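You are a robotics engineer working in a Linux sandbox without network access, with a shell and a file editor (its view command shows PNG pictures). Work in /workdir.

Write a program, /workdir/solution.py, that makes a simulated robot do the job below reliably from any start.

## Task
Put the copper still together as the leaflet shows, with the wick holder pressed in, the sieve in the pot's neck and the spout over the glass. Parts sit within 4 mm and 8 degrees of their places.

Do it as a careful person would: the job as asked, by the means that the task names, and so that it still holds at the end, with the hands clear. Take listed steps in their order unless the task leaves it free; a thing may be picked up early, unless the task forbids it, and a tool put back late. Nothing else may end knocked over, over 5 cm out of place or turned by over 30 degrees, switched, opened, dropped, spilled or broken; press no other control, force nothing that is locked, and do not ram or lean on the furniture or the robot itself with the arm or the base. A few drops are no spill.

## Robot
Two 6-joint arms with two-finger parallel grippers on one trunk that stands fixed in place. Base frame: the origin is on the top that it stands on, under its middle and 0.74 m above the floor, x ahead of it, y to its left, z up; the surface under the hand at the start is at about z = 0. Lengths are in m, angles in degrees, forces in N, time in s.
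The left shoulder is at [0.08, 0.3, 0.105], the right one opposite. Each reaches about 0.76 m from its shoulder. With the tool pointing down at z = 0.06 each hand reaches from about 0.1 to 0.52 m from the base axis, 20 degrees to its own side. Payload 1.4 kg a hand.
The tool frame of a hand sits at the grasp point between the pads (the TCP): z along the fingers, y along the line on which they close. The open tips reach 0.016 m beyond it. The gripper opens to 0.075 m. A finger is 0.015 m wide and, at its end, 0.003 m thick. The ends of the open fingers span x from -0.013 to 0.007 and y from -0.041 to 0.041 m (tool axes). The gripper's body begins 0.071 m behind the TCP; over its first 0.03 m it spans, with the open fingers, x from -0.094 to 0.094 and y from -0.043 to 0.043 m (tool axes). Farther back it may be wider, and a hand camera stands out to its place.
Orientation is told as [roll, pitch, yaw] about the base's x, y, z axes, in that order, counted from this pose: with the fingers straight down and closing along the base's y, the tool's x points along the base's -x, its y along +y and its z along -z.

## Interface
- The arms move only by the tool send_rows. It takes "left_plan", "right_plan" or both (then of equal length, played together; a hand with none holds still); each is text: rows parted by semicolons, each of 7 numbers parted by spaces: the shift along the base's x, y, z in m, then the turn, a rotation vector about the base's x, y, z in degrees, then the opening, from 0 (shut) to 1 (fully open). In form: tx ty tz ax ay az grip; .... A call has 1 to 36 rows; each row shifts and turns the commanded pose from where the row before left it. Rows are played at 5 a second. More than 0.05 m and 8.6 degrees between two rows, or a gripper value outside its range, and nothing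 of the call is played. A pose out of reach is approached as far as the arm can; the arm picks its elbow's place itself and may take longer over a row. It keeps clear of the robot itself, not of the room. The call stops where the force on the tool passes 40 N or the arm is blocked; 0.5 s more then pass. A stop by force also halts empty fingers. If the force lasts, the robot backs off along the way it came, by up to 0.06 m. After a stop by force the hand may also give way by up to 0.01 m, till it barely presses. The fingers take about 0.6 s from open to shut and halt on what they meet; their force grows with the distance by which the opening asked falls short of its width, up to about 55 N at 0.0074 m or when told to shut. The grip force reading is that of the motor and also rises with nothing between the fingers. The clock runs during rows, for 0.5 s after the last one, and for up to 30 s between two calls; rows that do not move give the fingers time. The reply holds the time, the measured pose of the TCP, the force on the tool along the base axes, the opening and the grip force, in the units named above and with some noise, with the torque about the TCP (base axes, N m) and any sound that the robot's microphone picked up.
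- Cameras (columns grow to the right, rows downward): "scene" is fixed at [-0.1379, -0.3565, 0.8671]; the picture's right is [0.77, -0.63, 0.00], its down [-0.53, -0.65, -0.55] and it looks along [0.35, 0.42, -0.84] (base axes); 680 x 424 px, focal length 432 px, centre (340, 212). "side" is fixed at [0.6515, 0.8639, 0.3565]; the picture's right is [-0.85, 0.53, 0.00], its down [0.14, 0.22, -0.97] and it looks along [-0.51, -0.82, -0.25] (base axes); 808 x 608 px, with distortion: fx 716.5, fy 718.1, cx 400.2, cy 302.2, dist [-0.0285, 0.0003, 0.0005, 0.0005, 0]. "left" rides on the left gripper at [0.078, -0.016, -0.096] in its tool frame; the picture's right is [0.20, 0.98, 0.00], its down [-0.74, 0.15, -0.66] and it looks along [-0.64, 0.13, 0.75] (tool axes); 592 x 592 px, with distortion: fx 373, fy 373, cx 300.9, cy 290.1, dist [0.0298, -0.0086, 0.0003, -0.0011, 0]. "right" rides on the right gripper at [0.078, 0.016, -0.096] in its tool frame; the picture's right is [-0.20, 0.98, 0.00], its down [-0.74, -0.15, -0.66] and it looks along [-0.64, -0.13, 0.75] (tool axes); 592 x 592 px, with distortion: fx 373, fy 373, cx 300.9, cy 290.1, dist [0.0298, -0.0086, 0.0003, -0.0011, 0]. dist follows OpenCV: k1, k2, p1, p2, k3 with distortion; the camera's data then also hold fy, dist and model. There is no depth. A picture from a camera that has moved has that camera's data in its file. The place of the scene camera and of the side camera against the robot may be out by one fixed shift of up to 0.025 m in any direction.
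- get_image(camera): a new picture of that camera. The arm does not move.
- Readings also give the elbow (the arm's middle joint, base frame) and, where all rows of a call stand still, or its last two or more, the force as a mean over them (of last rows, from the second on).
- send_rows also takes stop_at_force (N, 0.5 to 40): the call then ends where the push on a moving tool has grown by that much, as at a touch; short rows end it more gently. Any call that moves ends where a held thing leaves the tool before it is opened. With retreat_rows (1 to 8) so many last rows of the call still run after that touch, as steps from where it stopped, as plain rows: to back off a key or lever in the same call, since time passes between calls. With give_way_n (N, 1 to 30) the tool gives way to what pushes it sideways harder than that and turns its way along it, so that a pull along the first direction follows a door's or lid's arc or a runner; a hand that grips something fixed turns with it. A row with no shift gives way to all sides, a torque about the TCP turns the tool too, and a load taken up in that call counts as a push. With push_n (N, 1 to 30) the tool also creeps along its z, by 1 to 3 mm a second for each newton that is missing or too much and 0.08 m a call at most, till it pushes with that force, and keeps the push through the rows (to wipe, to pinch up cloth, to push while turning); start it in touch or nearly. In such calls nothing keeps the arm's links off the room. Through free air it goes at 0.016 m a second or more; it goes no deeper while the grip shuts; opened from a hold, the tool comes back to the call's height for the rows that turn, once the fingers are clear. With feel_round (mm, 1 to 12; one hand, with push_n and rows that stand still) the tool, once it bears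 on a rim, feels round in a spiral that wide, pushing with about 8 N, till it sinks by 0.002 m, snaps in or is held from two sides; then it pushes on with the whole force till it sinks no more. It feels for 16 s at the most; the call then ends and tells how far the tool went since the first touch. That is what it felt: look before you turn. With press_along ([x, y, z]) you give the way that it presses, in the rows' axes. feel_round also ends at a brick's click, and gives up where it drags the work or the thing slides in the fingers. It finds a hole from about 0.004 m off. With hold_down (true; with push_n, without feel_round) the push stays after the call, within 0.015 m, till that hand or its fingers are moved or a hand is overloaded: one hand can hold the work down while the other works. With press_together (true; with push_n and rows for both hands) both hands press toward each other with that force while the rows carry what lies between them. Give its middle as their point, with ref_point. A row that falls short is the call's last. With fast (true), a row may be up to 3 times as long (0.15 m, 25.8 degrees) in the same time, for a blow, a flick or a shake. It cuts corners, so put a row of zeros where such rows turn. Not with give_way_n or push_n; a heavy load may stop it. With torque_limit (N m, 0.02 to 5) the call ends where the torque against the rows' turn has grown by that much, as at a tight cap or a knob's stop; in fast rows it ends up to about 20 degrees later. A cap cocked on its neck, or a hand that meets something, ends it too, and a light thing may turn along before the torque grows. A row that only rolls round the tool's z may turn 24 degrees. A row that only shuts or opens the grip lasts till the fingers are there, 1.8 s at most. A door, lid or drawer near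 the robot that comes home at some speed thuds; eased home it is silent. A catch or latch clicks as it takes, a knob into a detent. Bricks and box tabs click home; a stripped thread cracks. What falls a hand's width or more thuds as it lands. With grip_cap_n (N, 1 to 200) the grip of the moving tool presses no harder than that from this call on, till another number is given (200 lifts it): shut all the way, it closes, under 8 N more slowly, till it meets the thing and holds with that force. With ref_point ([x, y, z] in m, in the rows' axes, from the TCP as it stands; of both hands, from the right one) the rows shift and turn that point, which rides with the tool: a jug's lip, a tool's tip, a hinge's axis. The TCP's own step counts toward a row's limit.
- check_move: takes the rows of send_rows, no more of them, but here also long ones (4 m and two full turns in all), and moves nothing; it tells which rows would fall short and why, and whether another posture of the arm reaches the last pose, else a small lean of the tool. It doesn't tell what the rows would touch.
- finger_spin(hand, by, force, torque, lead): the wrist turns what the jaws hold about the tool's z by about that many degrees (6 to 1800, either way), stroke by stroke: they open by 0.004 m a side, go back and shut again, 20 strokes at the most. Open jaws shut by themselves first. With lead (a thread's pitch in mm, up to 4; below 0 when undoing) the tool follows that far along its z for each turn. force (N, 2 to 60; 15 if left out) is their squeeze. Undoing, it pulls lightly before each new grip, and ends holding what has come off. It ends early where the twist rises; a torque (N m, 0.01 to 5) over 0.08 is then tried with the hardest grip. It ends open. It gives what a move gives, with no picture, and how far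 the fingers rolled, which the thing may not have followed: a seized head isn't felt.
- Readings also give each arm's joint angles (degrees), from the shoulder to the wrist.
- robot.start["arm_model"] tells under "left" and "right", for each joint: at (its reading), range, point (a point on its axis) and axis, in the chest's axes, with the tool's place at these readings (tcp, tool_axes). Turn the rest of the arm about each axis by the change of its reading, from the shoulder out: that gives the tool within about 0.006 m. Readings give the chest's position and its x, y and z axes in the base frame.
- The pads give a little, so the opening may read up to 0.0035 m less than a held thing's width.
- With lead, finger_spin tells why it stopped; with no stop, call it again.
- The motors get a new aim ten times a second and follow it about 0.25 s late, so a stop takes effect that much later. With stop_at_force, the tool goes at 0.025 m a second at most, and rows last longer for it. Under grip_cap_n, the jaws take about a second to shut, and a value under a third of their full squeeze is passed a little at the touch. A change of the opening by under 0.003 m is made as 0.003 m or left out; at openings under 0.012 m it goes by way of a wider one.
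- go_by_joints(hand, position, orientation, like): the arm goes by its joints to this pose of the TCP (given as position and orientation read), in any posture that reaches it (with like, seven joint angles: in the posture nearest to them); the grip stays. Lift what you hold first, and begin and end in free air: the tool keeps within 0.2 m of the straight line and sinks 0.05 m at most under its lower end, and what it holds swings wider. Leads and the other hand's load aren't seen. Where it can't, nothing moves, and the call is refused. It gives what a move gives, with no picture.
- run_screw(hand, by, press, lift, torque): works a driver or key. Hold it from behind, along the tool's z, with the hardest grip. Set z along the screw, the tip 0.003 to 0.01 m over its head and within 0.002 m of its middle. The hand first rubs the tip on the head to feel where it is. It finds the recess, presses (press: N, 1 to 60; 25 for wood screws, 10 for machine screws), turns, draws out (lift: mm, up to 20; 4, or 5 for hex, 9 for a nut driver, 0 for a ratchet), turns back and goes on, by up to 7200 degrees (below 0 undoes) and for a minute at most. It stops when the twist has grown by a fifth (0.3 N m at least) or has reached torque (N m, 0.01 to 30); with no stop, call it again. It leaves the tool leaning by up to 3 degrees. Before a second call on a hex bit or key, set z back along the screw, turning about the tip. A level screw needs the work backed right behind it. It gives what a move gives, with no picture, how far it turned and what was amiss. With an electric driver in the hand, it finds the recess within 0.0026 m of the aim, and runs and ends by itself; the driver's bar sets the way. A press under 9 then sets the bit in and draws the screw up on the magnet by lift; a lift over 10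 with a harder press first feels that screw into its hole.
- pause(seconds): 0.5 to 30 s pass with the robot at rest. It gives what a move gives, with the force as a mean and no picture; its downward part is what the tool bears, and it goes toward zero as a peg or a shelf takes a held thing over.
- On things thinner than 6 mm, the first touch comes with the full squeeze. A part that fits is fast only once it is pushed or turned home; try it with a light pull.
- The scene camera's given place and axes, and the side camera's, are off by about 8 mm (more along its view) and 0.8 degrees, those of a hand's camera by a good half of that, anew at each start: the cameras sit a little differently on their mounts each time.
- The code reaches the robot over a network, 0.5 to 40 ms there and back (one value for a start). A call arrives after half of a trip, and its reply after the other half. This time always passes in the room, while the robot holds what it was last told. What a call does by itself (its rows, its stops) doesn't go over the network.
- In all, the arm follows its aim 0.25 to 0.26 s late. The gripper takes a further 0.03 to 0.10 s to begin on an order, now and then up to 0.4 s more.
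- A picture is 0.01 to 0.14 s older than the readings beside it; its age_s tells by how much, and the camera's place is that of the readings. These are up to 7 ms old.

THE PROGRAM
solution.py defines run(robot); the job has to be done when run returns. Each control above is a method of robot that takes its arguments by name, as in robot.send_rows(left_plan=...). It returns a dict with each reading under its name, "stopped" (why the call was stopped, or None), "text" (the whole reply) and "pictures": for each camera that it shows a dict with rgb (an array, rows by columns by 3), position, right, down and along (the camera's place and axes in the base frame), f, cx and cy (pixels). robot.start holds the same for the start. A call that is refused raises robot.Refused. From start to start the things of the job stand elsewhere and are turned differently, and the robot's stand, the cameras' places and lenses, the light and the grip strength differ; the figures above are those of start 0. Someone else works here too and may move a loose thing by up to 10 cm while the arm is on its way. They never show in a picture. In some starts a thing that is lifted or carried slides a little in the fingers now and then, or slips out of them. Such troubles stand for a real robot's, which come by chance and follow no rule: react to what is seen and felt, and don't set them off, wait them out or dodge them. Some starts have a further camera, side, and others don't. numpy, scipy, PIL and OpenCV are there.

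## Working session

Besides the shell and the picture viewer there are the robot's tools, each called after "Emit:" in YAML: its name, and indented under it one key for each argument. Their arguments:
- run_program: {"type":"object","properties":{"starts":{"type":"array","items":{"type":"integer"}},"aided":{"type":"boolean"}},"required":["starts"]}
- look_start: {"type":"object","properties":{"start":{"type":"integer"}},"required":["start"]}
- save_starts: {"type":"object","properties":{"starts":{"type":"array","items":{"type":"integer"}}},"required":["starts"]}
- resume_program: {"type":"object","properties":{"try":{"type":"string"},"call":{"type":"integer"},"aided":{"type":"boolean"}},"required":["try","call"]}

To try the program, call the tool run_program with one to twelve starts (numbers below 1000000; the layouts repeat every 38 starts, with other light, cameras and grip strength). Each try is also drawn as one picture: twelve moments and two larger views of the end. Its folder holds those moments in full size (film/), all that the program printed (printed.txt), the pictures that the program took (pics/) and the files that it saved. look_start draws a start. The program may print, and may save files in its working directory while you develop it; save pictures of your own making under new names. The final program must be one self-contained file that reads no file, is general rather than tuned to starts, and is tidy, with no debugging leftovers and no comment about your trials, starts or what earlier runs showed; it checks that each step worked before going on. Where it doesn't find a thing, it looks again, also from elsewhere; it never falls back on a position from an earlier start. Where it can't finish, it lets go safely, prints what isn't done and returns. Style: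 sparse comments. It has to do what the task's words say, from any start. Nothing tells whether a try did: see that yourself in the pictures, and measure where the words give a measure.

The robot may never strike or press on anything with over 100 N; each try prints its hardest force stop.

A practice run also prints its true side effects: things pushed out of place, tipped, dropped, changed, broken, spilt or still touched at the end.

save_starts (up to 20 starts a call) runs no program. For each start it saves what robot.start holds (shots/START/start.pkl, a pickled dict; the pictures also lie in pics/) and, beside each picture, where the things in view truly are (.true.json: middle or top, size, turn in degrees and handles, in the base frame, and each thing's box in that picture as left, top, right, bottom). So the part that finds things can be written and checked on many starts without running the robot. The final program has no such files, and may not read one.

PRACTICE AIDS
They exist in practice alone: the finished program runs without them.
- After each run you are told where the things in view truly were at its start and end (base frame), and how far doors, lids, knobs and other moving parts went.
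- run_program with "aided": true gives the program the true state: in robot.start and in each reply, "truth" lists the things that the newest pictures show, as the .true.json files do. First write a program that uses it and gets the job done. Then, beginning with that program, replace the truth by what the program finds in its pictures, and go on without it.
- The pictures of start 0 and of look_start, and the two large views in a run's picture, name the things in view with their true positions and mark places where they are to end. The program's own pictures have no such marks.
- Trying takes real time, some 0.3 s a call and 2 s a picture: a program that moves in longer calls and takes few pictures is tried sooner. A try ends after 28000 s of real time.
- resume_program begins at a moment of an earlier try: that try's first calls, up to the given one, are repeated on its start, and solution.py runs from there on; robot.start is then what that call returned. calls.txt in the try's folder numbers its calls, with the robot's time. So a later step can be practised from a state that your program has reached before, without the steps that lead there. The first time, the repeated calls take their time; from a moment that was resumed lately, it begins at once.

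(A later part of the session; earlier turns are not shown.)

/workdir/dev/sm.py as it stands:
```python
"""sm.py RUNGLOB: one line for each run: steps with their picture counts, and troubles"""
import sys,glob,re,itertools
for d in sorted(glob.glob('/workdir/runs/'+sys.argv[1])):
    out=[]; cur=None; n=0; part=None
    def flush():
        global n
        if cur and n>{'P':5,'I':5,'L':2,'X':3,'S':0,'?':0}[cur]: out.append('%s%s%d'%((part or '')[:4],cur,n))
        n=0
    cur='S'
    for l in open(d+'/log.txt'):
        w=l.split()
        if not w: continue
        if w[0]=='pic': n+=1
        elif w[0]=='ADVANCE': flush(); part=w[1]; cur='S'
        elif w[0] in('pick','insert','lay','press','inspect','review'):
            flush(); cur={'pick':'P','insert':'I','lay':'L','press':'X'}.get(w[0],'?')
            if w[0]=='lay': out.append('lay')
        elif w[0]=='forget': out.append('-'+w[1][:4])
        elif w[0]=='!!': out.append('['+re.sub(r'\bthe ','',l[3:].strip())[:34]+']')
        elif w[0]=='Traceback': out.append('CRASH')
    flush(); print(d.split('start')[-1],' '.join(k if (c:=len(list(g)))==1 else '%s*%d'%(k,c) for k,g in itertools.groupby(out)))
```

```bash
cd /workdir; cat dev/label.py dev/train.py dev/truth.py dev/rv.py
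```

```text
import os,sys; os.environ.setdefault('OPENBLAS_NUM_THREADS','1')
from truth import *
import still,pickle,glob,time,train
cv2.setNumThreads(1)
np.set_printoptions(precision=2,suppress=True,linewidth=200)
def shots(d):
    L=pickle.load(open(d+'/log.pkl','rb'))
    files=[f for f in sorted(glob.glob(d+'/pics/*.png'),key=lambda f:int(f.split('/')[-1].split('_')[0])) if not f.split('/')[-1].startswith('000_')]
    assert len(files)==len(L)
    for l,f in zip(L,files): l['pic']['rgb']=cv2.imread(f)[:,:,::-1].copy(); l['file']=f
    return L
def setq(w,l):
    for h,a in w.arms.items(): w.move(a,l['q'][h],l['gap'][h])
def support(s,bodies,sig=1.2):
    out={}
    for o in s.outlines(bodies):
        T=s.frame(o.body); p,n=s.place(apply(T,o.points),o.along@T[:3,:3].T); m,c=s.to_edges(p,n,sig); out[o.body]=(float((c*np.exp(-.5*(m/.8)**2)).sum()),len(c))
    return out
def render(s,ignore=()):
    w=s.world; y,x=np.mgrid[:ROWS,:592]; rays=s.rays(np.c_[x.ravel(),y.ravel()]); t,k=w.cast(s.eye,rays); k=k.astype('u1')
    k[(k>1)&(s.eye[2]+np.where(k>1,t,0)*rays[:,2]<-.0005)]=0
    sub=(slice(1,None,4),)*2; r4=rays.reshape(ROWS,592,3)[sub].reshape(-1,3); t4=cv2.dilate(np.where(k>1,t,0).reshape(ROWS,592).astype('f'),np.ones((5,5),'u1'))[sub].ravel()
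    hid=w.behind_robot(s.arm,s.eye,r4,t4).reshape(ROWS//4,148).repeat(4,0).repeat(4,1).ravel()
    k[hid&(k>1)]=255; k[(k==1)&(t>.17)&(norm(s.eye+np.minimum(t,1)[:,None]*rays-s.tool[:3,3])>.13)]=255
    for c,r in ignore:
        c=np.array(c)-s.eye; k[(c@c-(rays@c)**2<r*r)&(rays@c>0)&(t>norm(c)-r)]=255
    k=k.reshape(ROWS,592); hand=(k==1).astype('u1'); k[(cv2.morphologyEx(hand,cv2.MORPH_GRADIENT,np.ones((7,7),'u1'))>0)&(y>345)]=255
    return k
COL=np.random.default_rng(1).integers(40,255,(256,3)).astype('u1'); COL[0]=0; COL[255]=255
def tint(rgb,l):
    im=rgb[:,:,::-1].copy(); e=(l!=np.roll(l,1,0))|(l!=np.roll(l,1,1)); m=l>1; im[m]=im[m]*.75+COL[l][m]*.25; im[e]=(0,255,0); return im[::-1,::-1]
def label(d):
    L=shots(d); w=World(); S=[]; tr={}
    for l in L[::-1]:
        for t in l['truth']:
            if t['name'] in NAMES: tr[NAMES[t['name']]]=t
    first=dict(tr); lying=[n for n,t in tr.items() if 3<t['tilt']<177]; now={}
    def follow(l,cur):
        for t in l['truth']:
            n=NAMES.get(t['name'])
            if n and n not in lying and (norm(np.subtract(t['centre'],cur[n]['centre']))>.0015): cur[n]=t; put(n,t)
    def put(n,t): w.put(n,from_truth(t),[.0004,.0004,1e-4,.001,.001,.01] if n!='pipe' else [.0004,.0004,.0005,.01,.01,.01])
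    for n,T in poses_from(first.values()).items():
        if n=='board': w.put(n,T,[.0015,.0015,1e-4,.001,.001,.004])
        elif n not in lying: put(n,first[n])
    w.loosen('leaflet',[.002,.002,.002,.01,.01,.01])
    for l in L: setq(w,l); S.append(Sight(w,w.arms[l['hand']],l['pic']))
    def sweep(order,after=None):
        for i in order:
            l,s=L[i],S[i]; setq(w,l); follow(l,tr); s.aim(); l['m']=s.absorb([]); l['err']=s.arm.error
            if after: after(i)
    every=list(range(len(L))); sweep(every)
    for h in SIDE: w.loosen(h,ARM_DOUBT*np.repeat([.15,1],[18,6]))
    sweep(every[::-1]); bad=[]; info={}
    for n in lying:
        t=first[n]; c=np.array(t['centre']); views=[]
        if max(norm(np.subtract(u['centre'],c)) for l in L for u in l['truth'] if u['name']==t['name'])>.003: bad.append(n); continue
        for l,s in zip(L,S):
            setq(w,l); s.arm.error=l['err']; s.aim()
            if s.inside(s.project(c[None]))[0] and unhidden(w,s.arm,s.eye,c[None])[0]: views.append((norm(c-s.eye),l,s))
        views=sorted(views,key=lambda v:v[0])[:4]; keep=w.state(); res=[]
        def trial(T,rounds):
            tot=0; w.poses[n]=T; doubt=np.zeros(len(w.cov)); doubt[w.slots[n]]=[.001,.001,.0007,.04,.04,.04]
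            for _,l,s in views:
                setq(w,l); s.arm.error=l['err']; s.aim()
                if rounds: s.fit([n],rounds,np.diag(doubt**2))
                a,b=support(s,[n],1.2 if rounds else 2).get(n,(0,0)); tot+=a-.15*b
            return tot,w.poses[n]
        still.LABEL_TRUST=.3
        res=[trial(from_truth(t,lie,roll),[]) for lie in((0,90,180,270) if n=="coil" else range(0,360,15)) for roll in(range(0,360,20) if n=='coil' else [0])]
        res=sorted([trial(T,[(6,2.5),(4,1.3)]) for _,T in sorted(res,key=lambda r:-r[0])[:5 if n=='coil' else 4]],key=lambda r:-r[0])
        T=res[0][1]; info[n]=(round(res[0][0]),round(res[1][0]),round((np.arctan2(T[1,2],T[0,2])/DEG-t['yaw'])%360),round(tilt(T)/DEG),(1e3*(apply(T,SHAPES[n].centre*[0,0,1])-c)).round(1))
        w.restore(keep); w.put(n,T,[.001,.001,.0007,.05,.05,.05])
        if not views: bad.append(n); del w.poses[n]
    still.LABEL_TRUST=.3
    sweep(every); out=[]; qa=[]
    def emit(i):
        l,s=L[i],S[i]; sup=support(s,[n for n in w.poses if s.in_view(n)]); a,b=np.sum([v for k,v in sup.items()]+[(0,1)],0)
        ign=[(u['centre'],max(u['size'])*.7) for u in l['truth'] if NAMES.get(u['name']) in bad]
        qa.append(a/b if b>60 else .5); out.append(train.pack(s.rgb[:,:,::-1],render(s,ign),qa=qa[-1],sup=sup,file=l['file']))
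        l['camera'],l['poses']=s.camera,dict(w.poses)
    sweep(every[::-1],emit)
    B=w.poses['board']; rel=lambda n:np.r_[(inv(B)@w.poses[n])[:2,3]*1e3].round(1)
    print(d[-7:],'qa %.2f %.2f'%(np.median(qa),min(qa)),info,bad,[k for k in PARTS if k not in first],B[:2,3]*1e3,flush=True)
    for l in L: l['pic'].pop('rgb')
    k=d.split('start')[-1]; pickle.dump(out,open(f'/workdir/data/s{k}.pkl','wb')); pickle.dump(L,open(f'/workdir/data/fit{k}.pkl','wb')); still.LABEL_TRUST=1
    return out
def show(D,path='/workdir/tmp/a.jpg',cols=4,size=(444,336)):
    import mont; mont.mont([tint(*train.unpack(d)) for d in D],cols,path,size,['%.2f'%d.get('qa',0) for d in D])
if __name__=='__main__':
    for k in sys.argv[1:]: label(glob.glob(f'/workdir/runs/01[0-3]_start{k}')[0])
import os,sys; os.environ.setdefault('OPENBLAS_NUM_THREADS','1')
import numpy as np,cv2,pickle,time,glob
from scipy.linalg.blas import sgemm
cv2.setNumThreads(1)
from still import LABELS,OWNER,SHAPES
NC=len(LABELS); F=np.float32
WID=[24,40,48,64,64]; HEAD=32
def shapes():
    S=[(9*12,WID[0])]
    for l,b in zip(range(1,5),(1,2,1,2)):
        S+=[(4*WID[l-1],WID[l])]+[(9*WID[l],WID[l])]*b
    for l in (3,2,1): S+=[(WID[l+1],WID[l]),(9*WID[l],WID[l])]
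    return S+[(WID[1],4*HEAD),(WID[0],HEAD),(HEAD,NC)]
def init(rng):
    W=[]
    for i,(a,b) in enumerate(shapes()):
        w=np.zeros((a+1,b),F); w[:-1]=rng.normal(0,1,(a,b))*np.sqrt((0.6 if a%9==0 and i else 1.3)/a); W.append(w)
    W[-1][:-1]*=.3; W[-1][-1,2:]=-3
    return W
def acc(c,a,b): sgemm(1.,b.T,a.T,1.,c.T,overwrite_c=True)
class V:
    def __init__(s,x): s.x=x; s.g=None
    def add(s,g): s.g=g if s.g is None else s.g+g
class Tape:
    def __init__(s,W): s.W=W; s.G=[None]*len(W); s.i=0; s.t=[]
    def conv(s,v,relu=False,need=True):
        i=s.i; s.i+=1; W=s.W[i]; n,h,w,c=v.x.shape; co=W.shape[1]
        if len(W)==c+1:
            X=v.x.reshape(-1,c); y=X@W[:-1]; y+=W[-1]
            if relu: np.maximum(y,0,out=y)
            o=V(y.reshape(n,h,w,co))
            def back():
                g=o.g.reshape(-1,co)
                if relu: g=g*(y>0)
                s.G[i]=np.r_[X.T@g,np.ones((1,len(g)),F)@g]; v.add((g@W[:-1].T).reshape(v.x.shape))
        else:
            R=w+1; M=n*(h+1)*R; P=np.zeros((M+2*R+2,c),F); P[R+1:R+1+M].reshape(n,h+1,R,c)[:,:h,:w]=v.x
            offs=[a*R+b for a in range(3) for b in range(3)]; Y=np.empty((M,co),F); Y[:]=W[-1]; B=2048
            for m in range(0,M,B):
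                e=min(M,m+B)
                for k,f in enumerate(offs): acc(Y[m:e],P[m+f:e+f],W[k*c:(k+1)*c])
            y=Y.reshape(n,h+1,R,co)[:,:h,:w]; y=np.maximum(y,0) if relu else y.copy(); o=V(y)
            def back():
                Q=np.zeros((M+2*R+2,co),F); g=Q[R+1:R+1+M]; g.reshape(n,h+1,R,co)[:,:h,:w]=o.g*(y>0) if relu else o.g
                G=np.zeros_like(W); G[-1]=np.ones(M,F)@g; D=np.zeros((M,c),F) if need else None
                WT=[np.ascontiguousarray(W[k*c:(k+1)*c].T) for k in range(9)]
                for m in range(0,M,B):
                    e=min(M,m+B)
                    for k,f in enumerate(offs):
                        sgemm(1.,g[m:e].T,P[m+f:e+f].T,1.,G[k*c:(k+1)*c].T,trans_b=True,overwrite_c=True)
                        if need: acc(D[m:e],Q[m+2*R+2-f:e+2*R+2-f],WT[k])
                s.G[i]=G
                if need: v.add(D.reshape(n,h+1,R,c)[:,:h,:w])
        s.t.append(back); return o
    def op(s,v,f,b):
        o=V(f(v.x)); s.t.append(lambda:v.add(b(o.g))); return o
    def plus(s,a,b,relu=False):
        y=a.x+b.x
        if relu: np.maximum(y,0,out=y)
        o=V(y)
        def back():
            g=o.g*(y>0) if relu else o.g; a.add(g); b.add(g)
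        s.t.append(back); return o
def fold(x): n,h,w,c=x.shape; return x.reshape(n,h//2,2,w//2,2*c).swapaxes(2,3).reshape(n,h//2,w//2,4*c)
def unfold(x): n,h,w,c=x.shape; return x.reshape(n,h,w,2,c//2).swapaxes(2,3).reshape(n,2*h,2*w,c//4)
def halve(g): g=g[:,::2]+g[:,1::2]; return g[:,:,::2]+g[:,:,1::2]
def net(t,x):
    sk=[t.conv(V(fold(x)),True,False)]
    for b in (1,2,1,2):
        v=t.conv(t.op(sk[-1],fold,unfold),True)
        for _ in range(b): v=t.plus(v,t.conv(v,True))
        sk.append(v)
    for s in sk[3:0:-1]:
        v=t.plus(t.op(t.conv(v),lambda x:x.repeat(2,1).repeat(2,2),halve),s,True); v=t.plus(v,t.conv(v,True))
    a=t.op(t.conv(v),unfold,fold)
    return t.plus(a,t.conv(sk[0]),True)
CW=np.r_[.5,.5,[{'leaflet':.4,'board':.6,'board strip':.6,'board rack':.7,'pot':1,'pail':1,'pail inside':1}.get(l,5 if l in('wick tip','wick plug','thermometer stem') else 3 if l.split()[0] in('wick','thermometer','sieve') or l in('pail spout','pipe end','pipe well','coil stem','trivet leg') else 1.5) for l in LABELS[2:]],np.zeros(256-NC)].astype(F)
def grads(W,x,lab,rng):
    t=Tape(W); v=net(t,x); n,h,w,c=v.x.shape
    L=fold(lab[...,None]).reshape(-1,4); edge=np.stack([cv2.morphologyEx(l[::2,::2],cv2.MORPH_GRADIENT,np.ones((3,3),'u1'))>0 for l in lab]).ravel()
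    cw=CW[L]; wt=cw.max(1)*(cw.min(1)>0)*(1+2*edge); keep=np.where(edge,1,np.where(L[:,0]>1,.4,.15)).astype(F)
    i=np.flatnonzero((rng.random(len(L),F)<keep)&(wt>0)); wt=(wt[i]/keep[i]/len(L)).astype(F); L=L[i]
    X=v.x.reshape(-1,c)[i]; z=W[-1][:-1].T@X.T+W[-1][-1][:,None]; z-=z.max(0); p=np.exp(np.maximum(z,-30)); s=p.sum(0); p/=s; a=np.arange(len(i))
    loss=float(wt@(np.log(s)-z[L.T,a].mean(0)))
    for k in range(4): p[L[:,k],a]-=.25
    p*=wt; t.G[-1]=np.r_[X.T@p.T,p.sum(1)[None]]; g=np.zeros((n*h*w,c),F); g[i]=p.T@W[-1][:-1].T; v.g=g.reshape(v.x.shape)
    while t.t: t.t.pop()()
    return loss,t.G
def ortho(g):
    X=g/(np.linalg.norm(g)+1e-12); T=X.shape[0]>X.shape[1]; X=X.T if T else X
    for _ in range(5): A=X@X.T; X=3.4445*X+(-4.775*A+2.0315*A@A)@X
    return X.T if T else X
def pack(bgr,lab,**more):
    spots={}
    for k in np.unique(lab):
        if 1<k<255:
            y,x=np.nonzero(lab==k)
            if len(y)>12: j=np.random.randint(0,len(y),6); spots.setdefault(int(OWNER[k]),[]).append(np.c_[x[j],y[j]])
    return dict(jpg=cv2.imencode('.jpg',bgr,[cv2.IMWRITE_JPEG_QUALITY,94,cv2.IMWRITE_JPEG_SAMPLING_FACTOR,cv2.IMWRITE_JPEG_SAMPLING_FACTOR_444])[1],png=cv2.imencode('.png',lab)[1],
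                spots={k:np.concatenate(v).astype('i2') for k,v in spots.items()},area={k:int((OWNER[np.minimum(lab,NC-1)]==k)[lab<255].sum()) for k in spots},**more)
def unpack(d): return cv2.imdecode(d['jpg'],1)[:,:,::-1].copy(),cv2.imdecode(d['png'],0)
class Feed:
    def __init__(s,D,rng,size=192):
        s.D,s.rng,s.size=D,rng,size; s.by={}
        for i,d in enumerate(D):
            for k in d['spots']: s.by.setdefault(k,[]).append((i,min(d['area'][k],4000)**.5*d.get('w',1)))
        s.by={k:(np.array([a for a,b in v]),np.cumsum([b for a,b in v])) for k,v in s.by.items()}
        s.keys=[k for k in s.by for _ in range({0:4,1:1,3:4,13:3}.get(k,2))]; s.noise=rng.normal(0,1,(size*3,size*3,3)).astype(F); s.cut=[]; s.pool=[]
    def warp(s,im,lab,c,jit):
        r=s.rng; n=s.size; a=r.uniform(-180,180) if r.random()<.3 else r.normal(0,20); sc=np.exp(r.normal(.03,.2))
        A=cv2.getRotationMatrix2D((0,0),a,sc)[:,:2]@(np.diag([r.choice([-1,1]),1])+r.normal(0,.03,(2,2))); M=np.c_[A,n/2+r.uniform(-jit,jit,2)*n-A@c]
        return cv2.warpAffine(im,M,(n,n),flags=cv2.INTER_LINEAR,borderMode=cv2.BORDER_REPLICATE if r.random()<.5 else cv2.BORDER_CONSTANT),cv2.warpAffine(lab,M,(n,n),flags=cv2.INTER_NEAREST,borderValue=255)
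    def refill(s):
        r=s.rng; k=s.keys[r.integers(len(s.keys))]; ids,cum=s.by[k]; d=s.D[ids[np.searchsorted(cum,r.random()*cum[-1])]]; im,lab=unpack(d)
        x,l=s.warp(im,lab,d['spots'][k][r.integers(len(d['spots'][k]))],.3); s.pool.append((x,l))
        if k>1 and d['area'][k]>400:
            m=(OWNER[np.minimum(l,NC-1)]==k)&(l<255)
            if m.sum()>300 and list(SHAPES)[k]!='glass': s.cut=s.cut[-40:]+[(x.copy(),l.copy(),m)]
        if r.random()<.45: s.pool.append(s.warp(im,lab,r.uniform(70,[520,380]),0))
        else:
            k=list(d['spots'])[r.integers(len(d['spots']))]; s.pool.append(s.warp(im,lab,d['spots'][k][r.integers(len(d['spots'][k]))],.35))
    def one(s):
        r=s.rng; n=s.size
        while len(s.pool)<24: s.refill()
        x,l=s.pool.pop(r.integers(len(s.pool))); x=x.astype(F)
        if s.cut and r.random()<.25:
            y,ly,m=s.cut[r.integers(len(s.cut))]; m=m&(l!=1)&(l!=255); a=cv2.blur(m.astype(F),(2,2) if 0 else (3,3))[...,None]; a=np.clip(a*1.5-.25,0,1); x+=a*(y-x); l=np.where(m,ly,l)
        if r.random()<.35: x=cv2.GaussianBlur(x,(0,0),r.uniform(.4,1.2))
        elif r.random()<.2: x=x+(x-cv2.GaussianBlur(x,(0,0),1))*r.uniform(0,1)
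        sat=np.exp(r.normal(0,.1)); A=(np.eye(3)*sat+(1-sat)/3)*np.exp(r.normal(0,.04,(3,1))+r.normal(0,.16))*np.exp(c:=r.normal(0,.08))
        x=cv2.transform(x,np.c_[A,np.full(3,100*(1-np.exp(c)))]); i,j=r.integers(0,2*n,2); x+=s.noise[i:i+n,j:j+n]*F(abs(r.normal(0,2.5)))
        return np.clip(x,0,255)*F(1/64)-2,l
    def batch(s,n):
        b=[s.one() for _ in range(n)]; return np.stack([a for a,_ in b]),np.stack([a for _,a in b])
if __name__=='__main__':
    out,minutes,lr=sys.argv[1],float(sys.argv[2]),float(sys.argv[3]); start=sys.argv[4]
    D=[d for g in sys.argv[5:] for f in sorted(glob.glob(g)) for d in pickle.load(open(f,'rb'))]
    rng=np.random.default_rng(); W=init(rng) if start=='-' else pickle.load(open(start,'rb')); print(len(D),'pictures',sum(w.size for w in W),'weights',flush=True)
    feeds=[(Feed(D,rng,160),4),(Feed(D,rng,192),3),(Feed(D,rng,160),4),(Feed(D,rng,320),1)]; M=[0*w for w in W]; S=[0*w for w in W]; t0=time.process_time(); it=0; run=[]; E=[w.copy() for w in W]
    while (u:=(time.process_time()-t0)/60/minutes)<1:
        it+=1; G=None
        for feed,count in feeds:
            loss,g=grads(W,*feed.batch(count),rng); run.append(loss); G=g if G is None else [a+b for a,b in zip(G,g)]
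        gn=np.sqrt(sum((g*g).sum() for g in G)); ref=gn if it==1 else .98*ref+.02*min(gn,2*ref); G=[g*F(min(1,1.5*ref/gn)) for g in G]
        a=F(lr*min(1,it/60)*min(1,(1-u)/.7+.01))
        for i,(w,g,m,s) in enumerate(zip(W,G,M,S)):
            m*=.93; m+=.07*g; s*=.99; s+=.01*g*g; ad=m/(np.sqrt(s/(1-.99**it))+1e-12)
            if i<len(W)-1: w[:-1]*=1-a*.02; w[:-1]-=a*ortho(.93*m[:-1]+.07*g[:-1])*F(max(1,w.shape[1]/w.shape[0])**.5); w[-1]-=.3*a*ad[-1]
            else: w-=.4*a*ad
            E[i]+=.02*(w-E[i])
        if it%1000==0: print(it,'%.2f'%u,'%.4f'%np.mean(run),flush=True); run=[]; pickle.dump(E,open(out,'wb'))
    pickle.dump(E,open(out,'wb')); print('done',it)
"""Development only: a world made from the truth."""
from still import *
NAMES={'spirit burner':'burner','iron trivet':'trivet','copper pot':'pot','herb sieve':'sieve','copper column':'column','copper onion dome':'dome','small glass':'glass','copper cooling pail':'pail','copper coil':'coil','swan neck pipe':'pipe','round thermometer':'thermometer','wick holder':'wick','leaflet':'leaflet'}
def from_truth(t,lie=0,roll=0):
    n=NAMES[t['name']]; R=spin(2,t['yaw']*DEG)
    if t['tilt']>3: R=spin(2,(t['yaw']+lie)*DEG)@spin(1,t['tilt']*DEG)@spin(2,roll*DEG)
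    mid=np.array([{'pail':.013,'pipe':.065}.get(n,0),0,t['size'][2]/2])
    return pose(R[:3,:3],np.array(t['centre'])-R[:3,:3]@mid)
def poses_from(truth):
    P={NAMES[t['name']]:from_truth(t) for t in truth if t['name'] in NAMES}
    c=np.array([t for t in truth if 'swan' in t['name']][0]['centre'])*[1,1,0]
    P['board']=shift(c+(-.14,.3606,0))@spin(2,-np.pi/2)
    return P
class Fake:
    """A robot that does exactly what it is told."""
    class Refused(Exception): pass
    def __init__(s):
        s.T={h:pose(DOWN,[.398,.295*SIDE[h],.118]) for h in SIDE}; s.g=dict.fromkeys(SIDE,1.); s.t=0; s.calls=0; s.start=s.reply()
    def reply(s):
        r={'stopped':None,'text':'','t':s.t}
        for h in SIDE:
            r[h+'_position']=s.T[h][:3,3]; r[h+'_orientation']=Rotation.from_matrix(s.T[h][:3,:3]@DOWN).as_euler('xyz',degrees=True); r[h+'_finger_gap']=s.g[h]*FULL
        return r
    def send_rows(s,**kw):
        s.calls+=1
        for h in SIDE:
            for row in kw.get(h+'_plan','').split(';'):
                if not row: continue
                v=np.array(row.split(),float); assert norm(v[:3])<=.05 and norm(v[3:6])<=8.6,v
                s.T[h]=nudge(s.T[h],v[:6]*[1,1,1,DEG,DEG,DEG]); s.g[h]=v[6]; s.t+=.2
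        return s.reply()
"""rv.py RUN pic,pic,... [net|fit|both|redo]: overlays for the pictures of a run"""
import os,sys; os.environ.setdefault('OPENBLAS_NUM_THREADS','1')
from truth import *
import pickle,glob,mont
COL=np.random.default_rng(1).integers(40,255,(256,3)).astype('u1'); COL[0]=0; COL[1]=(60,60,60); COL[255]=255
def files(d): return [f for f in sorted(glob.glob(d+'/pics/*.png'),key=lambda f:int(f.split('/')[-1].split('_')[0])) if not f.split('/')[-1].startswith('000_')]
def load(d,k,key='after'):
    l=pickle.load(open(d+'/looks/%03d.pkl'%k,'rb')); F=files(d); n=len(glob.glob(d+'/looks/*')); f=F[k-1+max(0,len(F)-n)]
    l['shot']['rgb']=cv2.imread(f)[:,:,::-1].copy(); w=pickle.loads(l[key]); return l,w,Sight(w,w.arms[l['hand']],l['shot'])
def draw(s,scale=1):
    im=cv2.resize(s.rgb[:,:,::-1],None,fx=scale,fy=scale,interpolation=cv2.INTER_CUBIC); w=s.world
    for o in s.outlines([n for n in w.poses if s.in_view(n)]+[0,1]):
        p=(s.project(apply(s.frame(o.body),o.points))+.5)*scale-.5
        for x,y in np.rint(p).astype(int): im[y:y+1+(scale>2),x:x+1+(scale>2)]=(0,255,0)
    return im
def net(s,scale=1): return cv2.resize(COL[s.labels],None,fx=2*scale,fy=2*scale,interpolation=cv2.INTER_NEAREST)
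if __name__=='__main__':
    d=glob.glob('/workdir/runs/*'+sys.argv[1])[-1]; mode=sys.argv[3] if len(sys.argv)>3 else 'fit'; ims=[]; tags=[]; zoom=sys.argv[4] if len(sys.argv)>4 else None
    for k in map(int,sys.argv[2].split(',')):
        l,w,s=load(d,k,'before' if mode=='redo' else 'after'); sc=3 if zoom else 1
        if mode=='redo': print(k,{n:round(m.score,2) for n,m in s.absorb([n for n in SHAPES if n not in l['done']]).items()})
        for im in ([draw(s,sc)] if mode!='net' else [])+([net(s,sc)] if mode in('net','both') else []):
            if zoom:
                c=s.project((w.centre(zoom) if zoom in w.poses else s.tool[:3,3])[None])[0]; h=int(sys.argv[5]) if len(sys.argv)>5 else 74
                im=cv2.getRectSubPix(im,(6*h,int(4.5*h)),tuple(map(float,c*sc)))
            ims.append(im[::-1,::-1].copy()); tags.append(str(k))
    n=len(ims); mont.mont(ims,2 if n<=4 else 3 if n<=9 and mode!='both' else 4,'/workdir/tmp/a.jpg',(592,448) if n<=4 else (444,336),tags)
```

Emit:
run_program:
  starts: [191,193,194,196,197,199,201,202]
  aided: true

```text
start 191: the program ran to its end; ended at 716 s after 472 calls; force stops 0; side effects: none; picture: runs/025_start191/film.png
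truly, at the start (base frame, m): spirit burner middle [0.286, 0.485, 0.015], turned 22.0 degrees; iron trivet middle [0.512, 0.549, 0.034], turned 121.0 degrees; copper pot middle [0.512, 0.359, 0.045], turned -76.0 degrees; herb sieve middle [0.477, 0.07, 0.019], turned -160.0 degrees; copper column middle [0.427, 0.242, 0.029], turned -14.0 degrees; copper onion dome middle [0.075, 0.16, 0.037], turned -127.0 degrees; small glass middle [0.389, -0.361, 0.02], turned 20.0 degrees; copper cooling pail middle [0.211, -0.063, 0.045], turned 47.0 degrees; copper coil middle [0.229, -0.283, 0.025], turned -87.0 degrees; swan neck pipe middle [0.47, -0.235, 0.077], turned -90.0 degrees; round thermometer middle [0.319, -0.18, 0.016], turned -151.0 degrees; wick holder middle [0.492, -0.086, 0.011], turned 11.0 degrees; leaflet middle [0.634, 0.045, 0.133], turned -91.0 degrees
truly, at the end (base frame, m): spirit burner middle [0.33, 0.125, 0.035], turned 20.0 degrees; iron trivet middle [0.33, 0.125, 0.054], turned 30.0 degrees; copper pot middle [0.329, 0.125, 0.125], turned -106.0 degrees; herb sieve middle [0.329, 0.125, 0.169], turned -131.0 degrees; copper column middle [0.329, 0.124, 0.187], turned 27.0 degrees; copper onion dome middle [0.329, 0.125, 0.24], turned 161.0 degrees; small glass middle [0.33, -0.071, 0.04], turned 57.0 degrees; copper cooling pail middle [0.33, -0.018, 0.115], turned -90.0 degrees; copper coil middle [0.33, -0.005, 0.135], turned -120.0 degrees; swan neck pipe middle [0.329, 0.06, 0.251], turned -90.0 degrees; round thermometer middle [0.329, 0.126, 0.316], turned -165.0 degrees; wick holder middle [0.33, 0.125, 0.055], turned 173.0 degrees
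t 716 calls 472 pics 135 cpu 109 MB 181 todo []

start 193: the program ran to its end; ended at 988 s after 690 calls; force stops 0; side effects: none; picture: runs/025_start193/film.png
truly, at the start (base frame, m): spirit burner middle [0.194, -0.119, 0.015], turned 178.0 degrees; iron trivet middle [0.165, 0.083, 0.034], turned -138.0 degrees; copper pot middle [0.349, 0.395, 0.045], turned -158.0 degrees; herb sieve middle [0.467, 0.107, 0.019], turned -21.0 degrees; copper column middle [0.434, 0.212, 0.029], turned 99.0 degrees; copper onion dome middle [0.316, 0.255, 0.037], turned -171.0 degrees; small glass middle [0.478, 0.004, 0.02], turned 172.0 degrees; copper cooling pail middle [0.375, -0.345, 0.045], turned -26.0 degrees; copper coil middle [0.279, -0.51, 0.024], turned 2.0 degrees; swan neck pipe middle [0.47, -0.335, 0.077], turned -90.0 degrees; round thermometer middle [0.589, -0.317, 0.016], turned 22.0 degrees; wick holder middle [0.215, -0.252, 0.011], turned -2.0 degrees; leaflet middle [0.649, -0.05, 0.133], turned -90.0 degrees
truly, at the end (base frame, m): spirit burner middle [0.331, 0.025, 0.035], turned 121.0 degrees; iron trivet middle [0.331, 0.025, 0.054], turned -90.0 degrees; copper pot middle [0.331, 0.025, 0.125], turned 141.0 degrees; herb sieve middle [0.332, 0.024, 0.169], turned -37.0 degrees; copper column middle [0.331, 0.025, 0.187], turned 161.0 degrees; copper onion dome middle [0.33, 0.025, 0.24], turned -151.0 degrees; small glass middle [0.329, -0.17, 0.04], turned 155.0 degrees; copper cooling pail middle [0.172, 0.095, 0.045], turned 24.0 degrees; copper coil middle [0.279, -0.51, 0.024], turned 2.0 degrees; swan neck pipe middle [0.47, -0.335, 0.077], turned -90.0 degrees; round thermometer middle [0.589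, -0.317, 0.016], turned 22.0 degrees; wick holder middle [0.331, 0.025, 0.055], turned -128.0 degrees
t 988 calls 690 pics 217 cpu 205 MB 197 todo ['pail', 'coil', 'pipe']

start 194: the program ran to its end; ended at 838 s after 510 calls; force stops 0; side effects: none; picture: runs/025_start194/film.png
truly, at the start (base frame, m): spirit burner middle [0.387, 0.52, 0.015], turned -26.0 degrees; iron trivet middle [0.152, 0.153, 0.034], turned 119.0 degrees; copper pot middle [0.496, 0.36, 0.045], turned -85.0 degrees; herb sieve middle [0.378, -0.036, 0.019], turned -138.0 degrees; copper column middle [0.406, 0.129, 0.029], turned -151.0 degrees; copper onion dome middle [0.338, 0.281, 0.037], turned 167.0 degrees; small glass middle [0.422, -0.146, 0.02], turned 176.0 degrees; copper cooling pail middle [0.252, -0.458, 0.045], turned -87.0 degrees; copper coil middle [0.348, -0.251, 0.024], turned 138.0 degrees; swan neck pipe middle [0.42, -0.284, 0.077], turned -90.0 degrees; round thermometer middle [0.121, -0.115, 0.016], turned -96.0 degrees; wick holder middle [0.369, -0.158, 0.011], turned 119.0 degrees; leaflet middle [0.583, -0.009, 0.133], turned -93.0 degrees
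truly, at the end (base frame, m): spirit burner middle [0.28, 0.074, 0.035], turned 102.0 degrees; iron trivet middle [0.28, 0.075, 0.054], turned 150.0 degrees; copper pot middle [0.28, 0.075, 0.125], turned -157.0 degrees; herb sieve middle [0.279, 0.075, 0.169], turned -78.0 degrees; copper column middle [0.28, 0.075, 0.187], turned -102.0 degrees; copper onion dome middle [0.279, 0.075, 0.24], turned 168.0 degrees; small glass middle [0.281, -0.12, 0.04], turned -36.0 degrees; copper cooling pail middle [0.279, -0.068, 0.115], turned -94.0 degrees; copper coil middle [0.281, -0.055, 0.135], turned 117.0 degrees; swan neck pipe middle [0.28, 0.009, 0.251], turned -89.0 degrees; round thermometer middle [0.28, 0.074, 0.316], turned -48.0 degrees; wick holder middle [0.28, 0.074, 0.055], turned 85.0 degrees; leaflet middle [0.583, -0.009, 0.133], turned -93.0 degrees
t 838 calls 510 pics 168 cpu 173 MB 185 todo []

start 196: the program ran to its end; ended at 1123 s after 811 calls; force stops 0; side effects: none; picture: runs/025_start196/film.png
truly, at the start (base frame, m): spirit burner middle [0.2, -0.125, 0.015], turned 23.0 degrees; iron trivet middle [0.307, 0.198, 0.034], turned -80.0 degrees; copper pot middle [0.317, 0.435, 0.045], turned -53.0 degrees; herb sieve middle [0.433, 0.295, 0.019], turned 155.0 degrees; copper column middle [0.213, 0.062, 0.029], turned 67.0 degrees; copper onion dome middle [0.453, 0.155, 0.037], turned -34.0 degrees; small glass middle [0.43, -0.167, 0.02], turned 50.0 degrees; copper cooling pail middle [0.22, -0.502, 0.045], turned -53.0 degrees; copper coil middle [0.536, -0.422, 0.024], turned 96.0 degrees; swan neck pipe middle [0.47, -0.335, 0.077], turned -90.0 degrees; round thermometer middle [0.15, -0.247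, 0.016], turned -43.0 degrees; wick holder middle [0.356, -0.395, 0.011], turned -171.0 degrees; leaflet middle [0.642, -0.029, 0.133], turned -91.0 degrees
truly, at the end (base frame, m): spirit burner middle [0.331, 0.026, 0.035], turned -50.0 degrees; iron trivet middle [0.33, 0.024, 0.054], turned -90.0 degrees; copper pot middle [0.329, 0.024, 0.125], turned -117.0 degrees; herb sieve middle [0.329, 0.023, 0.169], turned 126.0 degrees; copper column middle [0.329, 0.023, 0.187], turned 47.0 degrees; copper onion dome middle [0.329, 0.023, 0.24], turned -62.0 degrees; small glass middle [0.329, -0.172, 0.04], turned -145.0 degrees; copper cooling pail middle [0.164, 0.115, 0.045], turned 33.0 degrees; copper coil middle [0.536, -0.422, 0.024], turned 96.0 degrees; swan neck pipe middle [0.47, -0.335, 0.077], turned -90.0 degrees; round thermometer middle [0.15, -0.247, 0.016], turned -43.0 degrees; wick holder middle [0.331, 0.026, 0.055], turned -104.0 degrees
t 1123 calls 811 pics 253 cpu 250 MB 180 todo ['pail', 'coil', 'pipe']

start 197: the program ran to its end; ended at 1080 s after 633 calls; force stops 0; side effects: still head is still touched; picture: runs/025_start197/film.png
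truly, at the start (base frame, m): spirit burner middle [0.226, 0.303, 0.015], turned 140.0 degrees; iron trivet middle [0.237, 0.425, 0.034], turned -79.0 degrees; copper pot middle [0.463, 0.538, 0.045], turned 65.0 degrees; herb sieve middle [0.477, 0.103, 0.019], turned -69.0 degrees; copper column middle [0.47, 0.34, 0.029], turned -12.0 degrees; copper onion dome middle [0.335, 0.567, 0.037], turned 91.0 degrees; small glass middle [0.317, -0.298, 0.02], turned -105.0 degrees; copper cooling pail middle [0.333, -0.089, 0.045], turned -98.0 degrees; copper coil middle [0.197, -0.142, 0.024], turned -123.0 degrees; swan neck pipe middle [0.47, -0.135, 0.077], turned -90.0 degrees; round thermometer middle [0.462, 0.004, 0.016], turned 81.0 degrees; wick holder middle [0.517, -0.17, 0.011], turned -61.0 degrees; leaflet middle [0.634, 0.179, 0.133], turned -87.0 degrees
truly, at the end (base frame, m): spirit burner middle [0.33, 0.224, 0.035], turned -114.0 degrees; iron trivet middle [0.33, 0.225, 0.054], turned -90.0 degrees; copper pot middle [0.329, 0.224, 0.125], turned 25.0 degrees; herb sieve middle [0.33, 0.224, 0.169], turned -7.0 degrees; copper column middle [0.329, 0.225, 0.187], turned -20.0 degrees; copper onion dome middle [0.335, 0.219, 0.251], turned 62.0 degrees; small glass middle [0.317, -0.298, 0.02], turned -105.0 degrees; copper cooling pail middle [0.333, -0.089, 0.045], turned -98.0 degrees; copper coil middle [0.197, -0.142, 0.024], turned -123.0 degrees; swan neck pipe middle [0.47, -0.135, 0.077], turned -90.0 degrees; round thermometer middle [0.462, 0.004, 0.016], turned 81.0 degrees; wick holder middle [0.33, 0.224, 0.055], turned 123.0 degrees; leaflet middle [0.634, 0.179, 0.133], turned -87.0 degrees
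t 1079 calls 633 pics 251 cpu 268 MB 273 todo ['dome', 'glass', 'pail']

start 199: the program ran to its end; ended at 899 s after 591 calls; force stops 0; side effects: none; picture: runs/025_start199/film.png
truly, at the start (base frame, m): spirit burner middle [0.169, 0.081, 0.015], turned -36.0 degrees; iron trivet middle [0.171, 0.202, 0.034], turned -78.0 degrees; copper pot middle [0.536, 0.271, 0.045], turned -162.0 degrees; herb sieve middle [0.317, 0.139, 0.019], turned -146.0 degrees; copper column middle [0.446, 0.026, 0.029], turned 170.0 degrees; copper onion dome middle [0.376, 0.364, 0.037], turned 91.0 degrees; small glass middle [0.376, -0.511, 0.02], turned 65.0 degrees; copper cooling pail middle [0.372, -0.383, 0.045], turned 27.0 degrees; copper coil middle [0.212, -0.091, 0.024], turned -12.0 degrees; swan neck pipe middle [0.47, -0.385, 0.077], turned -90.0 degrees; round thermometer middle [0.055, -0.506, 0.016], turned -100.0 degrees; wick holder middle [0.194, -0.206, 0.011], turned -167.0 degrees; leaflet middle [0.624, -0.192, 0.133], turned -84.0 degrees
truly, at the end (base frame, m): spirit burner middle [0.33, -0.024, 0.035], turned -35.0 degrees; iron trivet middle [0.33, -0.026, 0.054], turned 150.0 degrees; copper pot middle [0.33, -0.026, 0.125], turned 155.0 degrees; herb sieve middle [0.33, -0.027, 0.169], turned -176.0 degrees; copper column middle [0.33, -0.026, 0.187], turned -156.0 degrees; copper onion dome middle [0.33, -0.026, 0.24], turned 3.0 degrees; small glass middle [0.331, -0.22, 0.04], turned 114.0 degrees; copper cooling pail middle [0.33, -0.168, 0.115], turned -94.0 degrees; copper coil middle [0.331, -0.155, 0.135], turned -115.0 degrees; swan neck pipe middle [0.33, -0.091, 0.251], turned -90.0 degrees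; round thermometer middle [0.33, -0.025, 0.316], turned 98.0 degrees; wick holder middle [0.33, -0.024, 0.055], turned 124.0 degrees; leaflet middle [0.624, -0.192, 0.133], turned -84.0 degrees
t 899 calls 591 pics 181 cpu 159 MB 184 todo []

start 201: the program ran to its end; ended at 983 s after 747 calls; force stops 0; side effects: none; picture: runs/025_start201/film.png
truly, at the start (base frame, m): spirit burner middle [0.455, -0.206, 0.015], turned 30.0 degrees; iron trivet middle [0.126, -0.097, 0.034], turned 109.0 degrees; copper pot middle [0.501, 0.18, 0.045], turned 38.0 degrees; herb sieve middle [0.14, 0.223, 0.019], turned -72.0 degrees; copper column middle [0.428, -0.104, 0.029], turned 77.0 degrees; copper onion dome middle [0.376, 0.294, 0.037], turned 95.0 degrees; small glass middle [0.475, 0.028, 0.02], turned 90.0 degrees; copper cooling pail middle [0.345, -0.575, 0.045], turned -116.0 degrees; copper coil middle [0.354, -0.498, 0.024], turned -56.0 degrees; swan neck pipe middle [0.47, -0.435, 0.077], turned -90.0 degrees; round thermometer middle [0.154, -0.195, 0.016], turned -104.0 degrees; wick holder middle [0.229, -0.301, 0.011], turned -54.0 degrees; leaflet middle [0.641, -0.178, 0.133], turned -89.0 degrees
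truly, at the end (base frame, m): spirit burner middle [0.331, -0.075, 0.035], turned 45.0 degrees; iron trivet middle [0.33, -0.075, 0.054], turned 30.0 degrees; copper pot middle [0.33, -0.076, 0.125], turned -1.0 degrees; herb sieve middle [0.331, -0.076, 0.169], turned -113.0 degrees; copper column middle [0.33, -0.076, 0.187], turned 16.0 degrees; copper onion dome middle [0.329, -0.076, 0.24], turned 7.0 degrees; small glass middle [0.33, -0.27, 0.04], turned 72.0 degrees; copper cooling pail middle [0.16, -0.111, 0.045], turned -21.0 degrees; copper coil middle [0.353, -0.491, 0.024], turned -60.0 degrees; swan neck pipe middle [0.47, -0.435, 0.077], turned -90.0 degrees; round thermometer middle [0.154, -0.195, 0.016], turned -104.0 degrees; wick holder middle [0.331, -0.075, 0.055], turned 148.0 degrees
t 983 calls 747 pics 246 cpu 198 MB 315 todo ['pail', 'coil', 'pipe']

start 202: the program ran to its end; ended at 911 s after 632 calls; force stops 8, the hardest at 52 N; side effects: still burner is still touched; picture: runs/025_start202/film.png
truly, at the start (base frame, m): spirit burner middle [0.197, -0.01, 0.015], turned -177.0 degrees; iron trivet middle [0.467, 0.034, 0.034], turned 169.0 degrees; copper pot middle [0.5, 0.312, 0.045], turned 146.0 degrees; herb sieve middle [0.225, 0.22, 0.019], turned 134.0 degrees; copper column middle [0.348, 0.31, 0.029], turned 78.0 degrees; copper onion dome middle [0.477, 0.162, 0.037], turned -30.0 degrees; small glass middle [0.148, -0.24, 0.02], turned -111.0 degrees; copper cooling pail middle [0.377, -0.443, 0.045], turned 74.0 degrees; copper coil middle [0.211, -0.467, 0.024], turned -95.0 degrees; swan neck pipe middle [0.47, -0.335, 0.077], turned -90.0 degrees; round thermometer middle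 [0.332, -0.222, 0.015], turned 88.0 degrees; wick holder middle [0.179, -0.307, 0.011], turned 140.0 degrees; leaflet middle [0.649, -0.05, 0.133], turned -90.0 degrees
truly, at the end (base frame, m): spirit burner middle [0.19, -0.174, 0.061], turned -130.0 degrees; iron trivet middle [0.467, 0.034, 0.034], turned 169.0 degrees; copper pot middle [0.5, 0.312, 0.045], turned 146.0 degrees; herb sieve middle [0.225, 0.22, 0.019], turned 134.0 degrees; copper column middle [0.348, 0.31, 0.029], turned 78.0 degrees; copper onion dome middle [0.477, 0.162, 0.037], turned -30.0 degrees; small glass middle [0.148, -0.24, 0.02], turned -111.0 degrees; copper cooling pail middle [0.377, -0.443, 0.045], turned 74.0 degrees; copper coil middle [0.211, -0.467, 0.024], turned -95.0 degrees; swan neck pipe middle [0.47, -0.335, 0.077], turned -90.0 degrees; round thermometer middle [0.332, -0.222, 0.015], turned 88.0 degrees; wick holder middle [0.179, -0.307, 0.011], turned 140.0 degrees
t 911 calls 632 pics 172 cpu 150 MB 179 todo ['burner', 'wick', 'trivet']
```

```bash
cd /workdir/dev; python3 sm.py '025_*'; cat ../runs/025_start202/log.txt | cut -c1-220 | head -90
```

```text
191 S6 triv?4 [left arm was stopped: out of reach] lay pipe?12 ther?4 ther?1*2 [still is put together] ther?1
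193 S8 lay wick?4 wick?1 glas?4 [pail lies elsewhere] lay*21 [gave up on pail] [not in place: pail, coil, pipe, th]
194 S51 lay*2 pipe?4 ther?1*2 [still is put together] ther?1
196 S8 lay wick?1 [glass does not go in] glas?23 lay*23 [gave up on pail] lay [not in place: pail, coil, pipe, th]
197 S51 [burner lies elsewhere]*2 [wick lies elsewhere] lay -dome [dome has slipped out of hand] [left arm was stopped: out of reach]*3 [right arm was stopped: out of reac] domeS79 [fingers missed dome] domeS2 [fingers missed dome] domeS1 [fingers missed dome] -dome domeS13 [cannot tell how dome lies in hand]*11 [gave up on dome] [cannot tell how dome lies in hand]*3 [not in place: dome, glass, pail, c]
199 [right arm was stopped: out of reac]*2 S38 lay wick?4 coilI6 pipe?4 pipe?1*2 pipe?8 pipe?1 [thermometer lies elsewhere] ther?8 ther?1*3 [still is put together] ther?1
201 S37 colu?4 lay*22 [gave up on pail] lay [not in place: pail, coil, pipe, th]
202 -pipe -coil -glas -coil -wick -glas -wick -coil S50 burn?2*5 [burner does not go in] burn?1 lay burn?2*5 [burner does not go in] burn?1 lay burn?2*5 [burner does not go in] burn?1 lay burn?2*5 [burner does not go in] burn?1 lay [right arm was stopped: stopped in ] burn?21 [right arm was stopped: stopped in ]*5 [right arm was stopped: out of reac] [right arm was stopped: stopped in ] [gave up on burner] lay [right arm was stopped: stopped in ] lay [right arm was stopped: out of reac] lay [right arm was stopped: out of reac] [not in place: burner, wick, trivet]
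  pic 1 c4 l 1.4s boar:0.77/42011 leaf:0.96/14168 burn:0.84/4353 dome:0.82/3473 pail:0.62/3326 | burn[  6.4 -33.7   0. ]/0.0(0.0) dome[ 23.1 -44.9   0. ]/0.0(0.0) pail[  32.2 -188.4   -0.2]/0.0(0.0)
  pic 2 c6 r 1.1s boar:0.46/29987 pipe:0.75/4028 | pipe[ 4.3  0.5 -0.5]/0.4(0.0)
  pic 3 c8 l 1.1s leaf:0.23/5165 pot:0.88/5632 colu:0.89/4178 | pot[ 20.5 -17.4  -0. ]/0.0(0.0) colu[  9.4 -17.5  -0.6]/0.0(0.0)
  pic 4 c10 r 0.8s boar:0.37/10909 | 
  pic 5 c12 l 0.9s triv:0.58/3825 | triv[  9.5 -34.   -0. ]/0.0(0.0)
  pic 6 c14 r 0.6s coil:0.73/6793 | coil[-2.8  7.2  0.7]/89.8(90.0)
  forget pipe
  forget coil
  pic 7 c16 l 1.4s dome:0.34/1248 pipe:0.01/664 triv:0.09/1021 coil:0.01/1294 glas:0.72/1774 | glas[-13.6 -73.8   0. ]/0.0(0.0)
  pic 8 c18 r 1.6s dome:0.16/2319 | 
  pic 9 c20 r 0.5s  | 
  pic 10 c22 l 0.4s  | 
  pic 11 c24 r 0.4s siev:0.90/1811 | siev[ 3.6 13.3 -0.7]/0.0(0.0)
  pic 12 c26 r 2.3s dome:0.18/636 pipe:0.75/6161 | pipe[-1.2  7.4  0.2]/0.3(0.0)
  pic 13 c28 r 2.0s boar:0.37/40916 dome:0.13/781 | 
  forget glass
  pic 14 c30 r 2.0s boar:0.49/26452 glas:0.00/2738 coil:0.80/8029 | coil[-2.9  8.1  1.3]/89.8(90.0)
  pic 15 c32 r 2.2s wick:0.74/1382 | wick[-1.6  8.  -1.7]/71.8(90.0)
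  pic 16 c34 r 2.0s glas:0.86/5251 | glas[-0.2  9.6  0. ]/0.0(0.0)
  pic 17 c36 l 0.7s leaf:0.42/20515 colu:0.00/1636 | 
  pic 18 c38 l 0.6s  | 
  pic 19 c40 r 0.6s boar:0.00/2354 | 
  pic 20 c42 r 1.2s burn:0.38/447 | 
  pic 21 c44 r 0.7s  | 
  pic 22 c46 r 0.7s  | 
  pic 23 c48 r 0.7s  | 
  pic 24 c50 r 2.6s boar:0.43/44462 dome:0.41/948 | 
  pic 25 c52 r 1.6s boar:0.38/9364 | 
  pic 26 c54 r 0.5s boar:0.35/19853 | 
  pic 27 c56 l 0.9s leaf:0.00/2356 colu:0.26/9925 | 
  forget coil
  forget wick
  pic 28 c58 l 2.4s pail:0.06/2813 coil:0.00/2828 wick:0.00/479 | 
  forget glass
  pic 29 c60 r 2.6s glas:0.00/7536 wick:0.72/1401 coil:0.81/8490 | coil[-5.3 10.1  1.7]/89.4(90.0) wick[-1.2 13.9 -4. ]/82.2(90.0)
  forget wick
  forget coil
  pic 30 c62 l 2.4s boar:0.42/3346 wick:0.00/1129 coil:0.01/3507 glas:0.87/4650 | glas[ -5.9 -32.   14.6]/3.6(0.0)
  pic 31 c64 l 1.1s glas:0.01/178 | 
  pic 32 c66 r 1.4s coil:0.81/9319 | coil[-4.5  9.8  1.2]/90.0(90.0)
  pic 33 c68 l 0.8s  | 
  pic 34 c70 l 0.8s glas:0.03/184 | 
  pic 35 c72 l 1.4s leaf:0.08/1022 pail:0.28/880 | 
  pic 36 c74 r 0.9s  | 
  pic 37 c76 r 1.2s burn:0.01/384 wick:0.76/1433 | wick[-2.  12.3 -0.2]/87.9(90.0)
  pic 38 c78 l 1.8s pail:0.25/3776 | 
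  pic 39 c80 r 1.7s  | 
  pic 40 c82 r 0.3s  | 
  pic 41 c84 l 0.7s dome:0.14/7131 | 
  pic 42 c86 r 0.3s  | 
  pic 43 c88 r 1.1s triv:0.18/1893 | 
  pic 44 c90 r 1.3s boar:0.45/17408 | 
  pic 45 c92 r 1.4s burn:0.00/135 | 
  pic 46 c94 r 0.5s boar:0.00/5265 | 
  pic 47 c96 r 0.6s boar:0.31/5665 | 
  pic 48 c98 l 1.0s leaf:0.37/12788 triv:0.03/2440 | 
  pic 49 c100 r 0.5s  | 
  pic 50 c102 r 1.6s  | 
ADVANCE burner call 102 t 246 cpu 73
  plan burner right w 48 gap 62 d 11 seat lean 0 0 0.5s
  pick burner 
  pic 51 c105 r 0.7s boar:0.00/0 burn:0.89/5657 | burn[ 3.8 13.4 -0. ]/0.0(0.0)
  pic 52 c107 r 0.5s boar:0.00/0 burn:0.92/9554 | burn[ 3.8 13.8 -0. ]/0.0(0.0)
  pic 53 c110 r 0.4s boar:0.00/0 burn:0.93/13068 | burn[ 3.8 13.8 -0. ]/0.0(0.0)
  pic 54 c115 r 0.4s boar:0.00/0 burn:0.90/13967 | burn[ 3.4 13.2  0.8]/0.5(0.0)
ADVANCE burner call 115 t 267 cpu 76
  plan burner right w 48 gap 62 d 0 seat lean None 0 0.2s
  insert burner 
  pic 55 c117 r 0.5s boar:0.00/0 burn:0.92/13899 dome:0.37/2307 pot:0.34/1675 | burn[ 4.7 10.5  1.3]/0.3(1.0)
  pic 56 c119 r 0.6s boar:0.00/0 burn:0.79/14264 dome:0.43/1601 pot:0.06/483 | burn[ 4.6 10.4  0.9]/0.1(1.0)
  pic 57 c128 r 0.5s boar:0.00/0 burn:0.54/14157 dome:0.39/1607 pot:0.14/151 | burn[ 5.4 10.1 -1.1]/0.7(20.0)
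  pic 58 c129 r 0.4s boar:0.00/0 burn:0.66/13953 dome:0.45/1461 pot:0.16/152 | burn[ 5.  11.4  1.3]/9.4(20.0)
  pic 59 c131 r 0.5s boar:0.63/97828 burn:0.82/14245 dome:0.43/2040 | burn[ 3.7 11.2  3. ]/0.1(10.0)
  inspect burner
  pic 60 c140 r 0.3s boar:0.66/106701 burn:0.83/13409 dome:0.32/2119 | burn[ 5.  11.8  1.5]/1.6(19.0)
  pic 61 c142 r 0.3s boar:0.65/102103 burn:0.82/13746 dome:0.24/1876 | burn[ 4.1 11.2  2.5]/1.1(19.0)
  inspect burner
  pic 62 c151 r 0.6s boar:0.66/104273 burn:0.81/13575 dome:0.26/1767 | burn[ 4.1 11.3  2. ]/0.7(20.0)
  pic 63 c153 r 0.7s boar:0.64/99052 burn:0.85/14384 dome:0.35/1617 | burn[ 4.5 11.2  3.6]/0.3(20.0)
  inspect burner
  pic 64 c162 r 0.7s boar:0.68/105196 burn:0.80/14272 dome:0.20/1832 | burn[ 4.9 11.7  2.8]/0.7(21.0)
  pic 65 c164 r 0.7s boar:0.66/101195 burn:0.86/14190 dome:0.13/1645 | burn[ 4.6 11.6  3.7]/0.5(20.0)
  inspect burner
  pic 66 c173 r 0.7s boar:0.67/100510 burn:0.86/14365 dome:0.18/1933 | burn[ 4.4 12.2  2.9]/0.7(21.0)
  pic 67 c175 r 0.6s boar:0.65/98340 burn:0.82/14005 dome:0.10/1836 | burn[ 4.1 11.6  3.7]/0.4(21.0)
  inspect burner
  pic 68 c184 r 0.8s boar:0.68/100333 burn:0.87/14122 dome:0.16/1512 | burn[ 4.4 11.8  2.6]/0.2(21.0)
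  pic 69 c186 r 0.6s boar:0.67/99033 burn:0.83/13979 dome:0.11/1894 | burn[ 4.2 11.3  3.2]/0.4(21.0)
  inspect burner
  pic 70 c195 r 0.6s boar:0.67/102762 burn:0.84/14017 dome:0.12/1692 | burn[ 5.  11.5  2.7]/1.0(22.0)
```

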